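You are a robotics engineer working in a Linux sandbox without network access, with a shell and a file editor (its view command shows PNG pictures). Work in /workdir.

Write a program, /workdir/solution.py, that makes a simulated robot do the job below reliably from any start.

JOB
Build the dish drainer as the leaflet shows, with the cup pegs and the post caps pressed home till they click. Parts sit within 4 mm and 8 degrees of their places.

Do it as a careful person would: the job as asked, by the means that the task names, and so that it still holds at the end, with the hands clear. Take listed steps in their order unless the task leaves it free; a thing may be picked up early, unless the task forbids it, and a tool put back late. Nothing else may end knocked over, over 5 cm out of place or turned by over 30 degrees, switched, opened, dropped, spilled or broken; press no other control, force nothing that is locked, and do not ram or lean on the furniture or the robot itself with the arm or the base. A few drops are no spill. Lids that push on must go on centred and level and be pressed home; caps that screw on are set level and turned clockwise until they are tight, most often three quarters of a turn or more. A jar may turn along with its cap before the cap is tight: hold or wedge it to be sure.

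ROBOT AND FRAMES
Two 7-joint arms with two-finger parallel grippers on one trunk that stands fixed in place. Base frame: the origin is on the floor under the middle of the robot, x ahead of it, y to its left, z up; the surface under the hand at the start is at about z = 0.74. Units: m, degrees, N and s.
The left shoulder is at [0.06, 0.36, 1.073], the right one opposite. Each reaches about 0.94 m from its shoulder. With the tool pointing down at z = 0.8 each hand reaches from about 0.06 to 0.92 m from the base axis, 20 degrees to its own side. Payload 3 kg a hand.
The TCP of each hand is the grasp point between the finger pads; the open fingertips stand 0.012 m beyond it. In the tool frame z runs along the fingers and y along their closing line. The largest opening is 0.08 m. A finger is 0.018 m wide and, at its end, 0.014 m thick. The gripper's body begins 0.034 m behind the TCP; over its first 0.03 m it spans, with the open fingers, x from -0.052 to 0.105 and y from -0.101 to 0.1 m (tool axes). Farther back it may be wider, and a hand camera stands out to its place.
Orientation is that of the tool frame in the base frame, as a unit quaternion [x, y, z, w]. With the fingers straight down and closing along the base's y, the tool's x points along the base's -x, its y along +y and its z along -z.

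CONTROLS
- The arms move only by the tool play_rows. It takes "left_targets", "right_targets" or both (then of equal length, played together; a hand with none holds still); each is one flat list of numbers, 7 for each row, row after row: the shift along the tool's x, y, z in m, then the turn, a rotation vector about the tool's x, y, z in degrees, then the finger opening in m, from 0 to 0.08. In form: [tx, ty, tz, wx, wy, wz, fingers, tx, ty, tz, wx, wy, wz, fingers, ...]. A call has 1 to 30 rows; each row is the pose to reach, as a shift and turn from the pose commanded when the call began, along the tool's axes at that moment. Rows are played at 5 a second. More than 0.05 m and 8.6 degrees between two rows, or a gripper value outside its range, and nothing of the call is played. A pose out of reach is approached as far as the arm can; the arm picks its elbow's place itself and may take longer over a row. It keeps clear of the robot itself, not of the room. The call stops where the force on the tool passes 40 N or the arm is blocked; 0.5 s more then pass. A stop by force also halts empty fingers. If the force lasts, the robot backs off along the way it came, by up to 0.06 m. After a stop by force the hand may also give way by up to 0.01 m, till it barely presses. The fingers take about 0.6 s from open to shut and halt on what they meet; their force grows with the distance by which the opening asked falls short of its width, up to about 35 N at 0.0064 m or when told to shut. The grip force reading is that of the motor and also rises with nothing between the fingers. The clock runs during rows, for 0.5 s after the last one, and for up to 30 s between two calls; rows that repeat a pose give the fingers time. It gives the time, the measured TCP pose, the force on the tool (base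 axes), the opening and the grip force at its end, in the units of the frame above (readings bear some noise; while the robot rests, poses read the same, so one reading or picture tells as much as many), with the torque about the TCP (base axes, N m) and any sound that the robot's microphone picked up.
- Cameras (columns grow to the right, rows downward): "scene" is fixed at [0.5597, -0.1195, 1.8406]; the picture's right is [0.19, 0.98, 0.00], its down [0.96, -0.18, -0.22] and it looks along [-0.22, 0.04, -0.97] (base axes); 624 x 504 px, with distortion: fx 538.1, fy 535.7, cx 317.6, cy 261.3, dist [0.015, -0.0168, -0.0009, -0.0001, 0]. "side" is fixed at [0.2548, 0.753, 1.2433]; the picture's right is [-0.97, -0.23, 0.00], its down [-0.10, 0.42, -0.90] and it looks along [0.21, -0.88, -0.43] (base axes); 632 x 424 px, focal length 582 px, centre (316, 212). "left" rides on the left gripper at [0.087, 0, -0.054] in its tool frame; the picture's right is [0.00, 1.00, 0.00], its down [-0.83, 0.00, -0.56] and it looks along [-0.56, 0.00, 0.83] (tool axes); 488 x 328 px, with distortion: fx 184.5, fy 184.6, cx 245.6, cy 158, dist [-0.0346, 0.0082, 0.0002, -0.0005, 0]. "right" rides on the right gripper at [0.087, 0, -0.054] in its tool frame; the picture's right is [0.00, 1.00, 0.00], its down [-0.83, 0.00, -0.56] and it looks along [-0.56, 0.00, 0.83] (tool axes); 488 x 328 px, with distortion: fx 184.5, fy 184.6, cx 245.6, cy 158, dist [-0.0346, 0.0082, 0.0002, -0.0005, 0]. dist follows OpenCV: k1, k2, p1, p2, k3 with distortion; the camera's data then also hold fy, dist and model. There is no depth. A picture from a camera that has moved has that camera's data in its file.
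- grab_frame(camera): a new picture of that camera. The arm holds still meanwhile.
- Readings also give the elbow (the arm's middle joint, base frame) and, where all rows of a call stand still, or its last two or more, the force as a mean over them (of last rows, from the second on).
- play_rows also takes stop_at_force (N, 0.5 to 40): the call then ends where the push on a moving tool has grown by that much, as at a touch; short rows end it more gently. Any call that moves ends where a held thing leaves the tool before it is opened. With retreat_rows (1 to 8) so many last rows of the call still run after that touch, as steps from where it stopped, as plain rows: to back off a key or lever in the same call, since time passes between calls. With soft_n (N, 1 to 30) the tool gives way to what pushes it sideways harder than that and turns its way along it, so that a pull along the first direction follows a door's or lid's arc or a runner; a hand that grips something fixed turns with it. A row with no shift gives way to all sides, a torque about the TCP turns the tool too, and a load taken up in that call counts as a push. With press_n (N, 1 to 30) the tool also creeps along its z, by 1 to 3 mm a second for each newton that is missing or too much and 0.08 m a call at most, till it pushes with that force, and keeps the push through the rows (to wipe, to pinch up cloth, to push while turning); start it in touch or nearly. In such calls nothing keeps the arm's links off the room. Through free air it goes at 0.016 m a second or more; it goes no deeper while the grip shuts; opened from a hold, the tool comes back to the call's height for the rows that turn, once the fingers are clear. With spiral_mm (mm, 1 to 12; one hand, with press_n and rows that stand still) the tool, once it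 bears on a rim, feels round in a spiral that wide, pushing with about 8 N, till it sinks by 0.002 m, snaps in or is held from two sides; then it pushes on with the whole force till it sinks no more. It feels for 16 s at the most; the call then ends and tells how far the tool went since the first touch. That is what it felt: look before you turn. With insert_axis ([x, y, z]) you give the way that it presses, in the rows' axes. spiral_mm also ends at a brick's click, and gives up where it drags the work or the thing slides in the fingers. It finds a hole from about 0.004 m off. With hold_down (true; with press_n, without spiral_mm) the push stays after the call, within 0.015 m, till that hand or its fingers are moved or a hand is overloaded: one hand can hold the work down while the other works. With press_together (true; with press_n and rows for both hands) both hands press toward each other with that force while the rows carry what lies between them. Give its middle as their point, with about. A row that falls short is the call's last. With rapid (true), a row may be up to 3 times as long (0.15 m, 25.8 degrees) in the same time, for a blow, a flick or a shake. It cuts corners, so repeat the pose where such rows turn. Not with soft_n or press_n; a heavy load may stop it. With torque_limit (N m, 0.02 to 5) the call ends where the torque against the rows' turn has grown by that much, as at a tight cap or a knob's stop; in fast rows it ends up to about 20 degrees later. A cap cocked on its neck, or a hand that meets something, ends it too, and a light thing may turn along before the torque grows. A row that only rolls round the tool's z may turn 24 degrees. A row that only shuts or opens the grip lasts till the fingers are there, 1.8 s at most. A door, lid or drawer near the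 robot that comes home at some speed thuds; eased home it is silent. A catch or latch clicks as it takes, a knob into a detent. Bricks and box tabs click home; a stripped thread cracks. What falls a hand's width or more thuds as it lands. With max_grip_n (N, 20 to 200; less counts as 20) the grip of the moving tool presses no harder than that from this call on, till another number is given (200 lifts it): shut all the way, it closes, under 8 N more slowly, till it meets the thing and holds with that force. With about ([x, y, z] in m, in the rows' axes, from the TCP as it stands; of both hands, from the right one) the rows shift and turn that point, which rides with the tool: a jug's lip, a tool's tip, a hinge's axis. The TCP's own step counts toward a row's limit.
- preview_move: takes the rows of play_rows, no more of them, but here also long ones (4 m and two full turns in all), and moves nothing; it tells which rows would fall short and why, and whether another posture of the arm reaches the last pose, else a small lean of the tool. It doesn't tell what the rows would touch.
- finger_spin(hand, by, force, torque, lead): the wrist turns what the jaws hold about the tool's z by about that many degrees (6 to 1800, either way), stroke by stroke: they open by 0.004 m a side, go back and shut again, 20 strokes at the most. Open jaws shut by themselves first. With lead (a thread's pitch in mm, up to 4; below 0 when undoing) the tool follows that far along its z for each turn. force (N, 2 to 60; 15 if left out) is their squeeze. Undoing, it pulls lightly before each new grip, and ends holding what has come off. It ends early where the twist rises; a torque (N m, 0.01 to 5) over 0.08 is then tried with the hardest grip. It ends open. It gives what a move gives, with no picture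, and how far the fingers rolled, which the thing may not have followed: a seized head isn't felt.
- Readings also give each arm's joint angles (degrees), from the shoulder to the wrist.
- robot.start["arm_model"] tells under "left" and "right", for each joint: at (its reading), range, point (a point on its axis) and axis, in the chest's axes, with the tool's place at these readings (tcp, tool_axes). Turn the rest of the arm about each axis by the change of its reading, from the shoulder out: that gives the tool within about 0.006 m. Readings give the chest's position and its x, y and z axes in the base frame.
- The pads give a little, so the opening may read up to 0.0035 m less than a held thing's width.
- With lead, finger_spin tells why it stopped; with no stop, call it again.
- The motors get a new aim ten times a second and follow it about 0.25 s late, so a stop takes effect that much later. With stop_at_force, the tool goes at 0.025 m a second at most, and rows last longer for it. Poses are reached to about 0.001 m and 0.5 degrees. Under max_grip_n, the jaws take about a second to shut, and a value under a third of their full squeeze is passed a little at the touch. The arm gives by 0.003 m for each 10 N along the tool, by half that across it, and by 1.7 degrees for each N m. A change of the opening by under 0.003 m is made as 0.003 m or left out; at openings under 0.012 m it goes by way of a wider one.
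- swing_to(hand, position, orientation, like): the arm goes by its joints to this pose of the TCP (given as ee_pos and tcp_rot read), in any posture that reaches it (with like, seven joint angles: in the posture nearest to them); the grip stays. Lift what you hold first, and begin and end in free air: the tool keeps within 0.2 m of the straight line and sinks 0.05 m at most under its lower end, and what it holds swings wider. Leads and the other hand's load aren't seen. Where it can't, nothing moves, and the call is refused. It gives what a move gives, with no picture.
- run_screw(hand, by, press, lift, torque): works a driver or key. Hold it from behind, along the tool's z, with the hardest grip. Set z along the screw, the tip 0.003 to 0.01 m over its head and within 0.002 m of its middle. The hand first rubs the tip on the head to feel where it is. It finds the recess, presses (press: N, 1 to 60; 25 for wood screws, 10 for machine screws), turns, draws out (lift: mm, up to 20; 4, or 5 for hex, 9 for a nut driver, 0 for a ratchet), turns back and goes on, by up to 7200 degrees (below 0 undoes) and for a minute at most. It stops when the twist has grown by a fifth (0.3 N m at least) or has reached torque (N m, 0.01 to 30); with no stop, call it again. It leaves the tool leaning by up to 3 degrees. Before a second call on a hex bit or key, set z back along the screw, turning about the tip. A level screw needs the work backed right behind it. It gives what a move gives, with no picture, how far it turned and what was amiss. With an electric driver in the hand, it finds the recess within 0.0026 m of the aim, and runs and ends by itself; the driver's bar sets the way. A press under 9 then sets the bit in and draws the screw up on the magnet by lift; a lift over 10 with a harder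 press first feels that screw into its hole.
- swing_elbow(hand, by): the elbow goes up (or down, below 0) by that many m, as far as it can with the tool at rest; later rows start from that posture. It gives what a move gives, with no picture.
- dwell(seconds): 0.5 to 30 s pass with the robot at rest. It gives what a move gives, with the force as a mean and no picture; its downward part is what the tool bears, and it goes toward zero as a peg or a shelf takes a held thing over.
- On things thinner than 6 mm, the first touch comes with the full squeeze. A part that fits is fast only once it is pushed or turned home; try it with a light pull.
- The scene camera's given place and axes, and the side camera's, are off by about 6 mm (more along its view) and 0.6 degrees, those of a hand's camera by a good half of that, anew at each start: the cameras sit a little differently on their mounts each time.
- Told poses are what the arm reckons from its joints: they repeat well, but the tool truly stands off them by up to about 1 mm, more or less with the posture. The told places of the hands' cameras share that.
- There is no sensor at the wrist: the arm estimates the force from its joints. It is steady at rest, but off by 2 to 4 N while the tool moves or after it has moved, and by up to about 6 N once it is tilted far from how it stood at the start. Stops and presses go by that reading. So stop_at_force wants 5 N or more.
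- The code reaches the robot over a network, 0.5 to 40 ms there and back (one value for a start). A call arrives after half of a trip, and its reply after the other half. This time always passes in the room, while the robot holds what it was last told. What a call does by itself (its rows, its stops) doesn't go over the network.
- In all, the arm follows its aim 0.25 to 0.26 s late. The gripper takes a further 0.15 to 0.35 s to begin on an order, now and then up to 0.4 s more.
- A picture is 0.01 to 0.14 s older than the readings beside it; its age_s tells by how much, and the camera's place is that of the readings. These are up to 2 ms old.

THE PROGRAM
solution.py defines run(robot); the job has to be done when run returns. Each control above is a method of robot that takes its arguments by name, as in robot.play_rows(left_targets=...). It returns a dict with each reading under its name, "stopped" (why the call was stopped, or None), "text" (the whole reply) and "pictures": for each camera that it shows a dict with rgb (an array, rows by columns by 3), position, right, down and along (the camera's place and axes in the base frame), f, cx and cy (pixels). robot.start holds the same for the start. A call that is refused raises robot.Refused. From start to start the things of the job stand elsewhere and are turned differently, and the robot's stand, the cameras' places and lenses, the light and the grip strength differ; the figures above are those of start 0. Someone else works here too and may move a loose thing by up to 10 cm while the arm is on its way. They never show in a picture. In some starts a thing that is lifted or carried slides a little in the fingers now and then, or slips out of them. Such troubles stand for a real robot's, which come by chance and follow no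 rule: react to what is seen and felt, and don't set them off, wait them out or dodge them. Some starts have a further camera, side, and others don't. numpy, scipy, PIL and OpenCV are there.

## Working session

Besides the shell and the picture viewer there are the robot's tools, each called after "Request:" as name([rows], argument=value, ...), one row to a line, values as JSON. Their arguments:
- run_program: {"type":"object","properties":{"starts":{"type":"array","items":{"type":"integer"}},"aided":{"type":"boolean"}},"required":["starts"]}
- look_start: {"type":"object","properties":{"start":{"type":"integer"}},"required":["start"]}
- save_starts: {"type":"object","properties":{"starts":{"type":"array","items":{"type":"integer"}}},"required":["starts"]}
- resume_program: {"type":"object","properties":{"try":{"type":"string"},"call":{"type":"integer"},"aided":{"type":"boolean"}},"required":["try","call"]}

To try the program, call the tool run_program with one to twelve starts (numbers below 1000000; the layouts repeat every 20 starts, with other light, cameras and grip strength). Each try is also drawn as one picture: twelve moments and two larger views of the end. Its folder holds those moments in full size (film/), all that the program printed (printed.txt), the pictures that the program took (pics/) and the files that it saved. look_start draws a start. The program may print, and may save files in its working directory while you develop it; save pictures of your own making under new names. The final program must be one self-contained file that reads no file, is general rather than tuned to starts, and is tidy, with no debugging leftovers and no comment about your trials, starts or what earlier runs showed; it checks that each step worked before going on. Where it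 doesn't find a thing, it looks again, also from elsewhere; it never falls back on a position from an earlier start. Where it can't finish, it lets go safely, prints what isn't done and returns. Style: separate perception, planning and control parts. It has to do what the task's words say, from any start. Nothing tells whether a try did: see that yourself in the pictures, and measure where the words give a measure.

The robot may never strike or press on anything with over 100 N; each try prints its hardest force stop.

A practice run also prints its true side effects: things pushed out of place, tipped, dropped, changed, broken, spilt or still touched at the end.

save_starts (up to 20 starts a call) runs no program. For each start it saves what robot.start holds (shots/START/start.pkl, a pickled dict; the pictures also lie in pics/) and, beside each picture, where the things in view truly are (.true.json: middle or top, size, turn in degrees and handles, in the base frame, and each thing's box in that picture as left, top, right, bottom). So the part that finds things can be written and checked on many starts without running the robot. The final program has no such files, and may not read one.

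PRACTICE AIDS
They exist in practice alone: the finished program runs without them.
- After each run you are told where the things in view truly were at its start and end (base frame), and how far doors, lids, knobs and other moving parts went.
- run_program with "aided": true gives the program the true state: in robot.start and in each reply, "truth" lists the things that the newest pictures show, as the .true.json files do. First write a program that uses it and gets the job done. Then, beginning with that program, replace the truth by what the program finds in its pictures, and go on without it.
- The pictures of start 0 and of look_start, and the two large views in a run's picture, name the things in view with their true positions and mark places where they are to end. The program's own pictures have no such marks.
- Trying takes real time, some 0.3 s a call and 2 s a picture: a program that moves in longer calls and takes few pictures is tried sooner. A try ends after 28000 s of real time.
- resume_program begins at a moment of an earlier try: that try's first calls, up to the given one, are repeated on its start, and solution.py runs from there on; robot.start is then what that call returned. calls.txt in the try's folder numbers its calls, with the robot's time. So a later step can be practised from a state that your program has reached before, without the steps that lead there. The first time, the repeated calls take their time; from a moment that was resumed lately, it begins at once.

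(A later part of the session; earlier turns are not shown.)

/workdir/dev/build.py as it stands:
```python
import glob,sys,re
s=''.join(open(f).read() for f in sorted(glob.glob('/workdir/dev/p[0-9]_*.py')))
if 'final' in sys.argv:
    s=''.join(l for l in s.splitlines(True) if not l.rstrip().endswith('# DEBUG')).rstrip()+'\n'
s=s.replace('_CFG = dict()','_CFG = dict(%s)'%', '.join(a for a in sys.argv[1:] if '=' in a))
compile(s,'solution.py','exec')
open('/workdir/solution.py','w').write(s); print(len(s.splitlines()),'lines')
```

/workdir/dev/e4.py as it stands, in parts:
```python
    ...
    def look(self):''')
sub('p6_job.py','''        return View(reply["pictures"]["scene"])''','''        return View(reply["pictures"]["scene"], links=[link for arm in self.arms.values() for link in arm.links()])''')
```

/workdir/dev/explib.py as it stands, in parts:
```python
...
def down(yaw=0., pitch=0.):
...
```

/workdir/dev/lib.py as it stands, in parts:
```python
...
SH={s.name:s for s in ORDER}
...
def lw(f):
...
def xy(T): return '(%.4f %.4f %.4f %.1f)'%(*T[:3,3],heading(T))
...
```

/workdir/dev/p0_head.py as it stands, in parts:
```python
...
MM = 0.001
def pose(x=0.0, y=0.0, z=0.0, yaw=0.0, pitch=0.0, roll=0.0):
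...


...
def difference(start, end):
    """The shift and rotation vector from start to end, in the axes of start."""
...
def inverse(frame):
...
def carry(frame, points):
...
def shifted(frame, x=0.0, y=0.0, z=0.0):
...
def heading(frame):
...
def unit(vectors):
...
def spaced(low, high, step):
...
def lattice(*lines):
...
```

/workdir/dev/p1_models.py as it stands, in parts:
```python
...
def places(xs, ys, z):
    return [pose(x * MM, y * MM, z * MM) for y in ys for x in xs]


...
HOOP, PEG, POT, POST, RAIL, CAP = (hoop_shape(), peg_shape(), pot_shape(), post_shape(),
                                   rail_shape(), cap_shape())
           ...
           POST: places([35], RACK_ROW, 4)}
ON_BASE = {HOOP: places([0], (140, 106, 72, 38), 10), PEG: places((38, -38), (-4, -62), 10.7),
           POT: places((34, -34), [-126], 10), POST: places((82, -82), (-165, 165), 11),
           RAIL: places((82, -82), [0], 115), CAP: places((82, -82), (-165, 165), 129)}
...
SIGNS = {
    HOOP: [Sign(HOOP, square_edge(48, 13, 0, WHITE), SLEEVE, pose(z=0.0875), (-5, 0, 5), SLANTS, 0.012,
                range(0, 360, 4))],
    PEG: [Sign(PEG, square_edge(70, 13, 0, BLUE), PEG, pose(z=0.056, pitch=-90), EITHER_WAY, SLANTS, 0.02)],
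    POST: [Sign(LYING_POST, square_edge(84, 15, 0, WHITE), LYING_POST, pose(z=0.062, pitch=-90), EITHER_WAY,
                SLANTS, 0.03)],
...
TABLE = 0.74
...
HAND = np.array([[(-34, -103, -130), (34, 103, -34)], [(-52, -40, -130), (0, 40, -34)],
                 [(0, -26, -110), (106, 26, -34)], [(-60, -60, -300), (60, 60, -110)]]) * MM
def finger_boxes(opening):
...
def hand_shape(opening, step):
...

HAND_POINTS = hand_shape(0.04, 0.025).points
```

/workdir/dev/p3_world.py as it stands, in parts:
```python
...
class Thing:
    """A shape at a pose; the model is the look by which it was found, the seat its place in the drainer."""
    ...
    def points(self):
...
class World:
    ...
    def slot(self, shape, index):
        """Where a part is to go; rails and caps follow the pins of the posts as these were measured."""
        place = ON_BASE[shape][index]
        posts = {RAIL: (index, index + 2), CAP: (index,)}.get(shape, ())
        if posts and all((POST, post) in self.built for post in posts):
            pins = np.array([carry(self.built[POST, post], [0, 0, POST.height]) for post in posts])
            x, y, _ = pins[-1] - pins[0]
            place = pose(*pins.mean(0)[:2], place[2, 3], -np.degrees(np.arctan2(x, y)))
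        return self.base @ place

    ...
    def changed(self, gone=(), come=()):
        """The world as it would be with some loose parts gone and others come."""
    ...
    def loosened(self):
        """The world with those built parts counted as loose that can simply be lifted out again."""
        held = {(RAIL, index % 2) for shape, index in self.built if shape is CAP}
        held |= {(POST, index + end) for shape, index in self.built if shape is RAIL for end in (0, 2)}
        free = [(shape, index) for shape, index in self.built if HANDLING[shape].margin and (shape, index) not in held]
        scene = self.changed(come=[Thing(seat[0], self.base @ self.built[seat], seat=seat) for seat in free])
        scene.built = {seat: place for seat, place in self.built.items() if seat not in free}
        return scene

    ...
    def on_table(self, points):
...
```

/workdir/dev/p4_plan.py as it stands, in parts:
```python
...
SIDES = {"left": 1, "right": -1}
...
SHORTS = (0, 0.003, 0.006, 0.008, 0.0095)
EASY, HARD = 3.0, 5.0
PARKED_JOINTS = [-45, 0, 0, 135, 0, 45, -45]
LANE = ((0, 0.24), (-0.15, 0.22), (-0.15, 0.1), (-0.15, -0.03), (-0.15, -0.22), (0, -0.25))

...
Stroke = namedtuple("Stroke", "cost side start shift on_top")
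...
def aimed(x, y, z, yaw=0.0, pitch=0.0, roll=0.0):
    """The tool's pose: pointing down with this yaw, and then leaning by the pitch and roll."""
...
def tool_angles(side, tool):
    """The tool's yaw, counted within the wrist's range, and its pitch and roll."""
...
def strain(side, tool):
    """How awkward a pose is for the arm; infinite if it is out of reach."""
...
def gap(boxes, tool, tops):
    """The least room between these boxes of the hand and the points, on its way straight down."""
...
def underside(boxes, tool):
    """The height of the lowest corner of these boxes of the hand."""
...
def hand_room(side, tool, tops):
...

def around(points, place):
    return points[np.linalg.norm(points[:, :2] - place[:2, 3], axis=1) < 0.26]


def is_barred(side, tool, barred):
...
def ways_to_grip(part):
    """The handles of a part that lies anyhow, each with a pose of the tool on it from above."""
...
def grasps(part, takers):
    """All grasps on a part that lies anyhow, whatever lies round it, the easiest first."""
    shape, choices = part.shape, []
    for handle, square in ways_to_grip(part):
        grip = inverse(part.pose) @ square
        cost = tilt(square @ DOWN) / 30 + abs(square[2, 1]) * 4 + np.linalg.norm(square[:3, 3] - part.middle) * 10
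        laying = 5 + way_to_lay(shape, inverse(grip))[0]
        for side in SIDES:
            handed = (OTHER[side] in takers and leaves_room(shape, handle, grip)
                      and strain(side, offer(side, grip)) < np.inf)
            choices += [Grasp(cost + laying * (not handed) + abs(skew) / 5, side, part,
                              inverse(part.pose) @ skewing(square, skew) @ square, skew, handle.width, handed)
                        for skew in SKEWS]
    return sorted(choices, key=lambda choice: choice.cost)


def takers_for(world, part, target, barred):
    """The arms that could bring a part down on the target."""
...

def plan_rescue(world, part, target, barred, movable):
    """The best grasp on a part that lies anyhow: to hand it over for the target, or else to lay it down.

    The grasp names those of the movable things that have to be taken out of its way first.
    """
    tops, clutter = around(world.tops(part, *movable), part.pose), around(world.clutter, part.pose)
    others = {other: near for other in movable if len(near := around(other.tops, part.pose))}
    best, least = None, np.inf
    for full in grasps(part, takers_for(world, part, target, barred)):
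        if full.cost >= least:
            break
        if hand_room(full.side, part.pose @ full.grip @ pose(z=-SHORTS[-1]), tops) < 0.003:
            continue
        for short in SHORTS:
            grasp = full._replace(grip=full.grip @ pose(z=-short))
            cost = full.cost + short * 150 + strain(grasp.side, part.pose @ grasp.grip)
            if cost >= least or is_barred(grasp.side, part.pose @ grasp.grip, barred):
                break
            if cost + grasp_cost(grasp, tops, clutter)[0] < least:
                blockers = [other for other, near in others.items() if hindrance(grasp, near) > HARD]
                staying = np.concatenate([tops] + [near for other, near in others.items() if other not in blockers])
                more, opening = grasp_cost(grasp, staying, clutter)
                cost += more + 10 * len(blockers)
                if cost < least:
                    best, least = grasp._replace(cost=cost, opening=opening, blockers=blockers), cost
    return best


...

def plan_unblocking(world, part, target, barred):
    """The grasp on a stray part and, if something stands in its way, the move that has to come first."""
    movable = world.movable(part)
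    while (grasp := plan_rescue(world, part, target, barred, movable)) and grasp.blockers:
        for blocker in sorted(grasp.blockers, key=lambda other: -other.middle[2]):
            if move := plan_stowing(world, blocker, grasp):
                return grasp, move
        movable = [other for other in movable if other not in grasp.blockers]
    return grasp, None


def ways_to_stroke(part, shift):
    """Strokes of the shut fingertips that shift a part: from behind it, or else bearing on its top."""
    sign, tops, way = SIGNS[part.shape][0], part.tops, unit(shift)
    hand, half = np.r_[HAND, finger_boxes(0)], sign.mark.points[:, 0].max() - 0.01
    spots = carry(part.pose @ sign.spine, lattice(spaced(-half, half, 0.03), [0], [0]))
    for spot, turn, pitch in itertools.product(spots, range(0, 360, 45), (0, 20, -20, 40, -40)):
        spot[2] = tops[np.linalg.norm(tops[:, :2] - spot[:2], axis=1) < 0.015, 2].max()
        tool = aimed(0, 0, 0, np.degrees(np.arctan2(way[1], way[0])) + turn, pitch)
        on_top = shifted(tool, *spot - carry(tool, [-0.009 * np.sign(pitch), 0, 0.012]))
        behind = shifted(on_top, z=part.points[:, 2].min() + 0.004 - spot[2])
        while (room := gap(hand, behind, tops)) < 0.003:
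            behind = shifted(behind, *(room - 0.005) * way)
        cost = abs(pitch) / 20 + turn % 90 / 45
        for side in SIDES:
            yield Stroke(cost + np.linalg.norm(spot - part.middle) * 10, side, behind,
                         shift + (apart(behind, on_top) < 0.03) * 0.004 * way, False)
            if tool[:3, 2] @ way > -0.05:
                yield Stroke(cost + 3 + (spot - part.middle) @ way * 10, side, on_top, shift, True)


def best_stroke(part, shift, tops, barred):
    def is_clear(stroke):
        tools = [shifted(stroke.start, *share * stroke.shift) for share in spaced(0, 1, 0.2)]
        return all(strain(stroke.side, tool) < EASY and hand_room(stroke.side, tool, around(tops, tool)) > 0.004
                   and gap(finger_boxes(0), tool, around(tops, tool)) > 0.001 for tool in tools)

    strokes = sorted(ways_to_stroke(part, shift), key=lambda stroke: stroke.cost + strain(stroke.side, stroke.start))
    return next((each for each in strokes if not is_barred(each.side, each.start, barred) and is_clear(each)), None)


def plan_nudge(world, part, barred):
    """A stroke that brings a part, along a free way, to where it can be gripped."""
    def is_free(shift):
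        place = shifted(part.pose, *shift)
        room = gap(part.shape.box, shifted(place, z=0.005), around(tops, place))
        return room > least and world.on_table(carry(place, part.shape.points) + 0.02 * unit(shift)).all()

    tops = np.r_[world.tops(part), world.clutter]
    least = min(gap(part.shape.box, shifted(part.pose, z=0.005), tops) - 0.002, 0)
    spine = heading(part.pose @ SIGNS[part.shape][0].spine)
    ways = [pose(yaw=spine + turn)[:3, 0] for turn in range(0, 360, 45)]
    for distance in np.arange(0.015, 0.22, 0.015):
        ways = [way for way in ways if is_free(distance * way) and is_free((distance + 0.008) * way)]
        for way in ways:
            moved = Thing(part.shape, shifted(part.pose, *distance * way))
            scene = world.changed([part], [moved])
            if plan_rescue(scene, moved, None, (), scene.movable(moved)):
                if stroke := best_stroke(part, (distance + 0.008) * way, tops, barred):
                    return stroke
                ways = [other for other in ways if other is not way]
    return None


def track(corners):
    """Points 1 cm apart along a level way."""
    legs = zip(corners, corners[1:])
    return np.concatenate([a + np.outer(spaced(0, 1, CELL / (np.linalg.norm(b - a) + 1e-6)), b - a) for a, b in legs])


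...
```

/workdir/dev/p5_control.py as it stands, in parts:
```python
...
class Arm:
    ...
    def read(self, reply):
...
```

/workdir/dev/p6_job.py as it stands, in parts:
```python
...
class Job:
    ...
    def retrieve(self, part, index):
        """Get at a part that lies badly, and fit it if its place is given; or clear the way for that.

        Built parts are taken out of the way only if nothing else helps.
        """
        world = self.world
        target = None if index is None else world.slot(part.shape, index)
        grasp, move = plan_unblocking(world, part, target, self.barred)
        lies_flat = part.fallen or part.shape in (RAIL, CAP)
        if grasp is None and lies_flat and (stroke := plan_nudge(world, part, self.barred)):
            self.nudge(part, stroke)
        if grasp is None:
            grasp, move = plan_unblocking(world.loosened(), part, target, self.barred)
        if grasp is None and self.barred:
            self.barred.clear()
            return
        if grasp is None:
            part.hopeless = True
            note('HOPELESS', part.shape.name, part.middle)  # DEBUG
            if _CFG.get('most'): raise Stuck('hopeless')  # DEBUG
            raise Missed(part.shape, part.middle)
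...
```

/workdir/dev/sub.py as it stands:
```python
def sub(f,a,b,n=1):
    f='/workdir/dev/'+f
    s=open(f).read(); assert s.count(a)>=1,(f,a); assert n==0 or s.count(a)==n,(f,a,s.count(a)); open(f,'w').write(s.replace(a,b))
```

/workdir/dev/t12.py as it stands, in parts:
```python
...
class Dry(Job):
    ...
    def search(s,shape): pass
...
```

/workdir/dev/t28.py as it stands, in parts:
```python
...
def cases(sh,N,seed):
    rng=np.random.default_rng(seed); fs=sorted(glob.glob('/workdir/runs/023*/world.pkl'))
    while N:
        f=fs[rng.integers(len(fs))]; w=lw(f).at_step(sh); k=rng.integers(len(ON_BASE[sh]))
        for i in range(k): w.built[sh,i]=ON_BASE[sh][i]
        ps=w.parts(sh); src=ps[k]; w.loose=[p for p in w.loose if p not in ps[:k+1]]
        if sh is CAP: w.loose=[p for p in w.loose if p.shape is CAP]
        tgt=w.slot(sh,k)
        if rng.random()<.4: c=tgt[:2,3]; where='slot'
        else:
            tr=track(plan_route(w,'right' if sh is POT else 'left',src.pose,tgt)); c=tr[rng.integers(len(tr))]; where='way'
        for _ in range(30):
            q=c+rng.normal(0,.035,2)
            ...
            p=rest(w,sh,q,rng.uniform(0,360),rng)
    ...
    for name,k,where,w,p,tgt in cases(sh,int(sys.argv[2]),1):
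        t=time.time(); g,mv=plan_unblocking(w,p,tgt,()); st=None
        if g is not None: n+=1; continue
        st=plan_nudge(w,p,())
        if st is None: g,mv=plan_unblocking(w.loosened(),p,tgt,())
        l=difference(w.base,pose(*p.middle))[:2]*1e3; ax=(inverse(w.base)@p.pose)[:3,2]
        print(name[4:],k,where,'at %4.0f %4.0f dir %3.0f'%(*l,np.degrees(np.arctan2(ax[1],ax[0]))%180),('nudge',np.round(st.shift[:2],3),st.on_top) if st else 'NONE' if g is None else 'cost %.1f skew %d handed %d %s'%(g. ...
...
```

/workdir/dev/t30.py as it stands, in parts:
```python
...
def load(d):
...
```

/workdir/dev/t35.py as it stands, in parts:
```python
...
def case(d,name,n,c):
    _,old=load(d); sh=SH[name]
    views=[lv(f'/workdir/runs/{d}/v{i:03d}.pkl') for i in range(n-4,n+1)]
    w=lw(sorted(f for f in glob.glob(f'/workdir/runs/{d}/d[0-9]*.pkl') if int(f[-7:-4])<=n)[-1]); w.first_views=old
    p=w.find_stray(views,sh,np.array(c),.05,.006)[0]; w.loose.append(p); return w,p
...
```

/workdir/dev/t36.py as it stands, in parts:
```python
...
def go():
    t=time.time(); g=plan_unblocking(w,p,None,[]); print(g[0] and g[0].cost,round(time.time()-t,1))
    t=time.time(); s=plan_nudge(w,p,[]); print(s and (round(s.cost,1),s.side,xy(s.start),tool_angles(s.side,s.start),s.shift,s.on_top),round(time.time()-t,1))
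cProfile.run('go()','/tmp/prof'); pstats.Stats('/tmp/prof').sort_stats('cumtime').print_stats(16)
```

```bash
cd /workdir/dev; python3 - <<'E'
from sub import sub
sub('p1_models.py','''    return [pose(x * MM, y * MM, z * MM) for y in ys for x in xs]''','''    return [pose(x * MM, y * MM, z * MM) for x in xs for y in ys]''')
sub('p1_models.py','''PEG: places((38, -38), (-4, -62), 10.7)''','''PEG: places((38, -38), (-62, -4), 10.7)''')
sub('p3_world.py','''{RAIL: (index, index + 2), CAP: (index,)}''','''{RAIL: (2 * index, 2 * index + 1), CAP: (index,)}''')
sub('p3_world.py','''{(RAIL, index % 2) for''','''{(RAIL, index // 2) for''')
sub('p3_world.py','''{(POST, index + end) for shape, index in self.built if shape is RAIL for end in (0, 2)}''','''{(POST, 2 * index + end) for shape, index in self.built if shape is RAIL for end in (0, 1)}''')
sub('p4_plan.py','''    for handle, square in ways_to_grip(part):
        grip = inverse(part.pose) @ square
''','''    for handle, square in ways_to_grip(part):
        if underside(HAND, square @ pose(z=-SHORTS[-1])) < TABLE + 0.003:
            continue
        grip = inverse(part.pose) @ square
''')
sub('p4_plan.py','''def plan_rescue(world, part, target, barred, movable):
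    """The best grasp on a part that lies anyhow: to hand it over for the target, or else to lay it down.
''','''def plan_rescue(world, part, choices, barred, movable):
    """The best of these grasps on a part that lies anyhow.
''')
sub('p4_plan.py','''    for full in grasps(part, takers_for(world, part, target, barred)):''','''    for full in choices:''')
sub('p4_plan.py','''full._replace(grip=full.grip @ pose(z=-short))''','''full._replace(part=part, grip=full.grip @ pose(z=-short))''')
sub('p4_plan.py','''def plan_unblocking(world, part, target, barred):''','''def plan_unblocking(world, part, choices, barred):''')
sub('p4_plan.py','''plan_rescue(world, part, target, barred, movable)) and''','''plan_rescue(world, part, choices, barred, movable)) and''')
s=open('p4_plan.py').read()
a=s.index('def plan_nudge'); b=s.index('def track(')
s=s[:a]+'''def slides(world, part, tops):
    """The straight ways along which a part can slide: for each, a list of ever longer shifts."""
    def is_free(shift):
        place = shifted(part.pose, *shift * (1 + OVERSHOOT / np.linalg.norm(shift)))
        room = gap(part.shape.box, shifted(place, z=0.005), around(tops, place))
        return room > least and world.on_table(carry(place, part.shape.points) + 0.02 * unit(shift)).all()

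    least = min(gap(part.shape.box, shifted(part.pose, z=0.005), tops) - 0.002, 0)
    spine = heading(part.pose @ SIGNS[part.shape][0].spine)
    for turn in range(0, 360, 45):
        yield list(itertools.takewhile(is_free, np.outer(np.arange(1, 15), pose(yaw=spine + turn)[:3, 0] * SLIDE)))


def plan_nudge(world, part, choices, barred):
    """The first of up to three strokes that bring a part, along free ways, to where it can be gripped."""
    tops, reached = np.r_[world.tops(part), world.clutter], {(0, 0)}
    stops = [(part, None, 1)]
    for start, first, count in stops:
        ways = [[(shift, stroke) for shift in shifts
                 if (stroke := best_stroke(start, shift, tops, barred))] for shifts in slides(world, start, tops)]
        for shift, stroke in sorted(sum(ways, []), key=lambda way: np.linalg.norm(way[0]) + way[1].cost / 100):
            moved = Thing(part.shape, shifted(start.pose, *shift))
            cell = tuple(np.round((moved.middle - part.middle)[:2] / SLIDE))
            if cell not in reached and len(reached) < 120:
                reached.add(cell)
                if plan_unblocking(world.changed([part], [moved]), moved, choices, ())[0]:
                    return first or stroke
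                stops += [(moved, first or stroke, count + 1)] * (count < 3)
    return None


'''+s[b:]
open('p4_plan.py','w').write(s)
sub('p4_plan.py','''EASY, HARD = 3.0, 5.0
''','''EASY, HARD = 3.0, 5.0
SLIDE, OVERSHOOT = 0.015, 0.008
''')
sub('p4_plan.py','''    strokes = sorted(ways_to_stroke(part, shift), key''','''    strokes = sorted(ways_to_stroke(part, shift + OVERSHOOT * unit(shift)), key''')
sub('p6_job.py','''        grasp, move = plan_unblocking(world, part, target, self.barred)
''','''        choices = grasps(part, takers_for(world, part, target, self.barred))
        grasp, move = plan_unblocking(world, part, choices, self.barred)
''')
sub('p6_job.py','plan_nudge(world, part, self.barred)','plan_nudge(world, part, choices, self.barred)')
sub('p6_job.py','plan_unblocking(world.loosened(), part, target, self.barred)','plan_unblocking(world.loosened(), part, choices, self.barred)')
E
sed -i 's/g=plan_unblocking(w,p,None,\[\])/ch=grasps(p,SIDES); g=plan_unblocking(w,p,ch,[])/; s/plan_nudge(w,p,\[\])/plan_nudge(w,p,ch,[])/' t36.py
sed -i 's/g,mv=plan_unblocking(w,p,tgt,()); st=None/ch=grasps(p,takers_for(w,p,tgt,())); g,mv=plan_unblocking(w,p,ch,()); st=None/; s/plan_nudge(w,p,())/plan_nudge(w,p,ch,())/; s/w.loosened(),p,tgt/w.loosened(),p,ch/' t28.py
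python3 t36.py 029_start18 225 | cut -c1-150 | grep -v '^$' | head -16;  python3 t36.py 029_start12 74 | cut -c1-150 | grep -v '^$' | head -16
```

```text
None 1.5
None 14.2
Sat Dec 26 00:35:02 2026    /tmp/prof
         13105112 function calls (13014995 primitive calls) in 15.679 seconds
   Ordered by: cumulative time
   List reduced from 188 to 16 due to restriction <16>
   ncalls  tottime  percall  cumtime  percall filename:lineno(function)
        1    0.000    0.000   15.679   15.679 {built-in method builtins.exec}
        1    0.001    0.001   15.679   15.679 <string>:1(<module>)
        1    0.000    0.000   15.679   15.679 /workdir/dev/t36.py:6(go)
        1    0.003    0.003   14.183   14.183 <string>:1639(plan_nudge)
       18    0.000    0.000   14.163    0.787 <string>:1616(best_stroke)
114983/24866    0.056    0.000    7.389    0.000 {built-in method builtins.sorted}
       18    0.000    0.000    6.792    0.377 {built-in method builtins.next}
       18    0.022    0.001    6.792    0.377 <string>:1623(<genexpr>)
     9792    0.183    0.000    6.753    0.001 <string>:1617(is_clear)
None 1.6
None 16.6
Sat Dec 26 00:35:20 2026    /tmp/prof
         13433254 function calls (13351168 primitive calls) in 18.189 seconds
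   Ordered by: cumulative time
   List reduced from 188 to 16 due to restriction <16>
   ncalls  tottime  percall  cumtime  percall filename:lineno(function)
        1    0.000    0.000   18.190   18.190 {built-in method builtins.exec}
        1    0.001    0.001   18.190   18.190 <string>:1(<module>)
        1    0.000    0.000   18.189   18.189 /workdir/dev/t36.py:6(go)
        1    0.003    0.003   16.566   16.566 <string>:1639(plan_nudge)
       24    0.000    0.000   16.542    0.689 <string>:1616(best_stroke)
       24    0.000    0.000    9.446    0.394 {built-in method builtins.next}
       24    0.026    0.001    9.446    0.394 <string>:1623(<genexpr>)
     9792    0.206    0.000    9.400    0.001 <string>:1617(is_clear)
    19584    0.034    0.000    7.777    0.000 <string>:1619(<genexpr>)
```

```bash
cd /workdir/dev; python3 - <<'E'
s=open('p4_plan.py').read()
a=s.index('def ways_to_stroke'); b=s.index('def track(')
s=s[:a]+'''def ways_to_stroke(part, way):
    """Starts for the shut fingertips to shift a part this way: from behind it, or else bearing on its top."""
    sign, tops = SIGNS[part.shape][0], part.tops
    hand, half = np.r_[HAND, SHUT], sign.mark.points[:, 0].max() - 0.01
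    spots = carry(part.pose @ sign.spine, lattice(spaced(-half, half, 0.03), [0], [0]))
    for spot, turn, pitch in itertools.product(spots, range(0, 360, 45), (0, 20, -20, 40, -40)):
        spot[2] = tops[np.linalg.norm(tops[:, :2] - spot[:2], axis=1) < 0.015, 2].max()
        tool = aimed(0, 0, 0, np.degrees(np.arctan2(way[1], way[0])) + turn, pitch)
        on_top = shifted(tool, *spot - carry(tool, [-0.009 * np.sign(pitch), 0, 0.012]))
        behind = shifted(on_top, z=part.points[:, 2].min() + 0.004 - spot[2])
        while (room := gap(hand, behind, tops)) < 0.003:
            behind = shifted(behind, *(room - 0.005) * way)
        cost = abs(pitch) / 20 + turn % 90 / 45
        for side in SIDES:
            yield Stroke(cost + np.linalg.norm(spot - part.middle) * 10, side, behind, 0.004 * way, False)
            if tool[:3, 2] @ way > -0.05:
                yield Stroke(cost + 3 + (spot - part.middle) @ way * 10, side, on_top, 0 * way, True)


def is_clear(stroke, tops):
    tools = [shifted(stroke.start, *share * stroke.shift) for share in spaced(0, 1, 0.2)]
    return all(hand_room(stroke.side, tool, tops) > 0.004 and gap(SHUT, tool, tops) > 0.001
               and strain(stroke.side, tool) < HARD for tool in tools)


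def slides(world, part, way, tops, barred):
    """The part as it slides ever farther along a free way, each time with the best stroke for that."""
    least, strokes = min(gap(part.shape.box, shifted(part.pose, z=0.005), tops) - 0.002, 0), None
    for distance in np.arange(0.015, 0.22, 0.015):
        shift = (distance + 0.008) * way
        if gap(part.shape.box, shifted(part.pose, *shift + (0, 0, 0.005)), tops) <= least:
            return
        if not world.on_table(part.points + shift + 0.02 * way).all():
            return
        strokes = strokes or sorted(ways_to_stroke(part, way), key=lambda each: each.cost + strain(each.side, each.start))
        while is_barred(*strokes[0][1:3], barred) or not is_clear(stroke := strokes[0]._replace(shift=strokes[0].shift + shift), tops):
            if not (strokes := strokes[1:]):
                return
        yield distance, Thing(part.shape, shifted(part.pose, *distance * way)), stroke


def plan_nudge(world, part, choices, barred, depth=2):
    """The first of the strokes that bring a part, along free ways, to where it can be gripped."""
    tops = around(np.r_[world.tops(part), world.clutter], part.pose, 0.45)
    spine = heading(part.pose @ SIGNS[part.shape][0].spine)
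    ways = [list(slides(world, part, pose(yaw=spine + turn)[:3, 0], tops, barred)) for turn in range(0, 360, 45)]
    for _, moved, stroke in sorted(sum(ways, []), key=lambda stop: stop[0] + stop[2].cost / 100):
        if plan_unblocking(world.changed([part], [moved]), moved, choices, ())[0]:
            return stroke
    for _, moved, stroke in (way[-1] for way in ways if way and depth > 1):
        if plan_nudge(world.changed([part], [moved]), moved, choices, (), depth - 1):
            return stroke
    return None


'''+s[b:]
s=s.replace('SLIDE, OVERSHOOT = 0.015, 0.008\n','')
s=s.replace('''def around(points, place):
    return points[np.linalg.norm(points[:, :2] - place[:2, 3], axis=1) < 0.26]''','''def around(points, place, radius=0.26):
    return points[np.linalg.norm(points[:, :2] - place[:2, 3], axis=1) < radius]''')
open('p4_plan.py','w').write(s)
from sub import sub
sub('p1_models.py','HAND_POINTS = hand_shape(0.04, 0.025).points','HAND_POINTS, SHUT = hand_shape(0.04, 0.025).points, finger_boxes(0)')
E
cat > t36.py <<'E'
from lib import *
d=sys.argv[1]; n=int(sys.argv[2])
w=lw(sorted(f for f in glob.glob(f'/workdir/runs/{d}/d[0-9]*.pkl') if int(f[-7:-4])<=n)[-1])
name,ps=pickle.load(open(f'/tmp/{d}.pkl','rb')); p=Thing(SH[name],ps); w.loose.append(p)
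if d=='029_start12': w.built={k:v for k,v in w.built.items() if k[0] is HOOP}; w.built[PEG,1]=ON_BASE[PEG][1]
if d=='029_start18': w.built[POST,2]=ON_BASE[POST][2]; del w.built[POST,1]
ch=grasps(p,SIDES)
l=w.loosened(); bare=l.changed([q for q in l.loose if q.seat])
for ww in (w,bare):
    t=time.time(); g=plan_unblocking(ww,p,ch,[]); print(g[0] and g[0].cost,round(time.time()-t,1))
    t=time.time(); s=plan_nudge(ww,p,ch,[]); print(s and (round(s.cost,1),s.side,xy(s.start),tool_angles(s.side,s.start),s.shift,s.on_top),round(time.time()-t,1))
E
python3 t36.py 029_start18 225;  python3 t36.py 029_start12 74
```

```text
None 0.9
None 7.8
None 0.8
None 7.2
None 0.9
None 1.1
None 1.6
(np.float64(5.2), 'left', '(0.4992 -0.1567 0.7846 59.1)', array([-120.9184,   40.    ,    0.    ]), array([-0.0455,  0.0272,  0.    ]), True) 9.0
```

```bash
cd /workdir/dev; python3 - <<'E'
s=open('t28.py').read()
s=s.replace("        l=difference(","        if st is None and g is None:\n            l=w.loosened(); st=plan_nudge(l.changed([q for q in l.loose if q.seat]),p,ch,()); where+=' BARE' if st else ''\n        l=difference(")
s=s.replace("for i in range(k): w.built[sh,i]=ON_BASE[sh][i]","w.built=dict(w.built)\n        for i in range(k): w.built[sh,i]=ON_BASE[sh][i]")
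s=s.replace("/workdir/runs/023*/world.pkl","/workdir/runs/02[5-9]*/world.pkl")
open('t28.py','w').write(s)
E
export OMP_NUM_THREADS=1 OPENBLAS_NUM_THREADS=1; (timeout 570 python3 t28.py 'cup peg' 80 > /tmp/peg.txt 2>&1 &  timeout 570 python3 t28.py 'corner post' 80 > /tmp/post.txt 2>&1; wait); cat /tmp/peg.txt /tmp/post.txt | cut -c1-150
```

```text
Traceback (most recent call last):
  File "/workdir/dev/t28.py", line 39, in <module>
    for name,k,where,w,p,tgt in cases(sh,int(sys.argv[2]),1):
                                ~~~~~^^^^^^^^^^^^^^^^^^^^^^^
  File "/workdir/dev/t28.py", line 26, in cases
    ps=w.parts(sh); src=ps[k]; w.loose=[p for p in w.loose if p not in ps[:k+1]]
                        ~~^^^
IndexError: list index out of range
start9 0 way at   66  -94 dir 168 cost 20.7 skew 15 handed 0 ['pot*'] 8s
start2 0 way at  -69  -39 dir  88 NONE 6s
start16 0 slot at  121 -159 dir 106 ('nudge', array([ 0.006, -0.022]), True) 8s
start9 1 way BARE at  128  243 dir  63 ('nudge', array([ 0.006, -0.022]), True) 21s
start16 2 slot at  -40 -200 dir 178 ('nudge', array([-0.023,  0.001]), True) 4s
start5 1 slot at  117  178 dir 130 ('nudge', array([ 0.027, -0.002]), False) 7s
start18 2 slot at  -34 -217 dir 167 ('nudge', array([-0.022,  0.005]), True) 6s
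plain 73
```

```bash
cd /workdir/dev; sed -i 's/ps=w.parts(sh); src=ps\[k\]/ps=w.parts(sh)\n        if len(ps)<=k: continue\n        src=ps[k]/' t28.py
export OMP_NUM_THREADS=1 OPENBLAS_NUM_THREADS=1; (timeout 570 python3 t28.py 'cup peg' 100 > /tmp/peg.txt 2>&1 &  timeout 570 python3 t28.py 'post cap' 100 > /tmp/post.txt 2>&1; wait); cat /tmp/peg.txt /tmp/post.txt | cut -c1-150
```

```text
start16 1 slot at   50  -27 dir 133 cost 25.3 skew -15 handed 0 ['hoop*'] 18s
start9 1 slot at    4  -49 dir 104 cost 25.1 skew -15 handed 0 ['hoop*'] 4s
start16 1 slot at   48  -10 dir  36 cost 31.2 skew 45 handed 0 ['hoop*'] 12s
start16 1 slot at   69  -43 dir 111 cost 40.4 skew 15 handed 0 ['hoop*', 'hoop*'] 5s
start18 2 slot at  -77  -58 dir  94 ('nudge', array([-0.002,  0.027]), False) 11s
start9 1 slot at   54  -12 dir 119 cost 20.4 skew 0 handed 0 ['hoop*'] 32s
start17 3 slot at  -59  -54 dir  56 NONE 3s
start14 3 slot at  -29  -31 dir  21 NONE 4s
start16 1 slot at   69  -15 dir 119 cost 34.6 skew 0 handed 0 ['hoop*', 'hoop*'] 4s
start0 3 way at  -69   21 dir 117 ('nudge', array([-0.009, -0.026]), False) 7s
start16 2 way at   -1  -31 dir 111 NONE 8s
start5 2 slot BARE at   -2  -18 dir  99 ('nudge', array([-0.004,  0.023]), True) 6s
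start5 1 way at   30  243 dir  46 cost 25.6 skew 0 handed 1 ['post', 'hoop*'] 131s
start14 3 way at -166   -4 dir  79 NONE 63s
start16 1 slot at   19  -31 dir  28 cost 23.0 skew 0 handed 0 ['hoop*'] 7s
plain 85
start2 3 way at  -63  204 dir  13 NONE 5s
start14 0 way at   55  -46 dir  12 NONE 7s
start14 2 way at -121 -133 dir  18 NONE 6s
start1 3 way at  -14  200 dir 149 NONE 2s
start1 1 way at   73  207 dir 158 NONE 5s
start16 1 slot at  111  145 dir 171 NONE 4s
start17 0 way at  -53  -28 dir  59 NONE 2s
start14 2 slot at  -63 -202 dir  18 NONE 4s
start12 1 slot at   78  196 dir  49 NONE 3s
start17 1 way at   20  167 dir  32 NONE 6s
start16 0 slot at  115 -175 dir 121 NONE 3s
start14 0 slot at   60 -197 dir 119 NONE 1s
start16 1 slot at  113  140 dir  22 NONE 5s
start2 2 slot at -123 -181 dir  13 NONE 5s
start16 3 slot at  -81  213 dir 156 NONE 5s
start12 2 way at  -17  -17 dir  82 NONE 9s
start12 2 slot BARE at -116 -210 dir 173 ('nudge', array([-0.019, -0.013]), True) 7s
start9 2 slot at -121 -186 dir 117 NONE 6s
start5 0 slot at  128 -138 dir  96 NONE 6s
start14 2 way BARE at -119   81 dir  66 ('nudge', array([-0.021,  0.009]), True) 5s
start12 2 way at -173 -109 dir  12 ('nudge', array([0.014, 0.018]), True) 4s
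start16 3 slot at -137  134 dir  57 NONE 12s
start14 0 way at  -34  163 dir  18 NONE 4s
start16 3 slot at  -22  193 dir 171 cost 31.2 skew 0 handed 0 ['hoop*'] 4s
start16 1 slot at   62  201 dir 156 NONE 5s
start17 1 way at  -24  167 dir 141 NONE 4s
start9 1 slot BARE at   84  229 dir 177 ('nudge', array([0.009, 0.021]), True) 6s
start16 1 way at   31  206 dir 177 cost 30.4 skew 0 handed 0 ['rail*'] 10s
start12 2 way at -112  -54 dir  20 cost 22.3 skew -15 handed 0 ['rail*'] 8s
start17 1 slot at  114  199 dir  32 NONE 3s
start9 0 way at  116  -37 dir 171 NONE 4s
start14 3 slot at -114  111 dir  12 NONE 4s
start16 0 way at   36  -31 dir 156 NONE 5s
start14 2 way at -151  -37 dir 172 cost 20.3 skew 0 handed 0 ['rail*'] 3s
start16 1 slot at  127  206 dir  29 NONE 4s
start14 2 way at -126  103 dir  18 cost 27.2 skew 0 handed 0 ['rail*'] 8s
start12 1 way BARE at   70  226 dir  82 ('nudge', array([0.006, 0.022]), True) 5s
start14 0 slot at  160 -153 dir  18 NONE 6s
start17 3 slot at -114  192 dir  32 NONE 3s
start9 2 way BARE at  -58 -205 dir 177 ('nudge', array([ 0.02 , -0.011]), True) 3s
start16 2 slot at -111 -193 dir 177 NONE 6s
start14 0 slot at  113 -167 dir 172 NONE 3s
start9 2 way at -139  -92 dir 171 cost 16.6 skew 0 handed 0 ['rail*'] 8s
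start16 0 slot at   83 -195 dir   7 NONE 3s
start2 2 way BARE at  -48  196 dir  13 ('nudge', array([0.022, 0.006]), True) 5s
start14 1 slot at   -3  162 dir  90 NONE 4s
start12 1 way at   34  197 dir  82 NONE 5s
start14 0 slot at   39 -132 dir 164 NONE 2s
plain 52
```

```bash
cd /workdir; python3 - <<'E'
import glob,re,pickle,numpy as np
for f in sorted(glob.glob('runs/0[12]*_start*/log.txt')):
    L=open(f).read().splitlines(); base=None
    for i,l in enumerate(L):
        m=re.search(r' base \((\S+) (\S+)',l)
        if m: base=np.array([float(m[1]),float(m[2])])
        if 'TROUBLE a post cap has gone' in l and ('INJECT' in L[i-1] or 'SLIP' in L[i-1]):
            p=np.array(list(map(float,re.search(r'\((\S+) (\S+) (\S+)',L[i-1]).groups())))
            nxt=[x for x in L[i:] if re.search('FOUND|HOPELESS|RESCUE|INSTALL|NUDGE|ASIDE',x)][:2]
            q=re.search(r'FOUND post cap \[(\S+) (\S+) (\S+)\] (\d+)',nxt[0]) if nxt else None
            print(f.split('/')[1],'from',np.round((p[:2]-base)*1e3),round(p[2]-.74,2),'to',q and (np.round((np.array([float(q[1]),float(q[2])])-base)*1e3),q[3],q[4]),nxt[1][4:30] if len(nxt)>1 else None)
E
```

```text
023_start19 from [-150.  182.] 0.23 to (array([-176.,  244.]), '0.75', '179') RESCUE post cap 1 right 16
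023_start19 from [ 14. 237.] 0.3 to (array([  73., -176.]), '0.76', '86') INSTALL post cap 2 left 2.
026_start14 from [110. 330.] 0.08 to (array([102., 322.]), '0.75', '0') INSTALL post cap 0 right 1
026_start2 from [-21. 378.] 0.07 to (array([ 40., 656.]), '0.83', '107') RESCUE post cap 3 left 7.4
029_start17 from [-178.   74.] 0.13 to (array([-178.,   61.]), '0.75', '0') INSTALL post cap 0 right 0
029_start17 from [ 73. 175.] 0.19 to (array([162., 141.]), '0.78', '73') HOPELESS post cap [0.67 -0
029_start9 from [-145.  176.] 0.14 to (array([-145.,  127.]), '0.75', '0') INSTALL post cap 1 right 2
```

```bash
cd /workdir; python3 dev/build.py; python3 -c "import ast;ast.parse(open('solution.py').read())"; grep -n "_CFG = " solution.py
```

```text
2506 lines
2464:_CFG = dict()  # DEBUG
```

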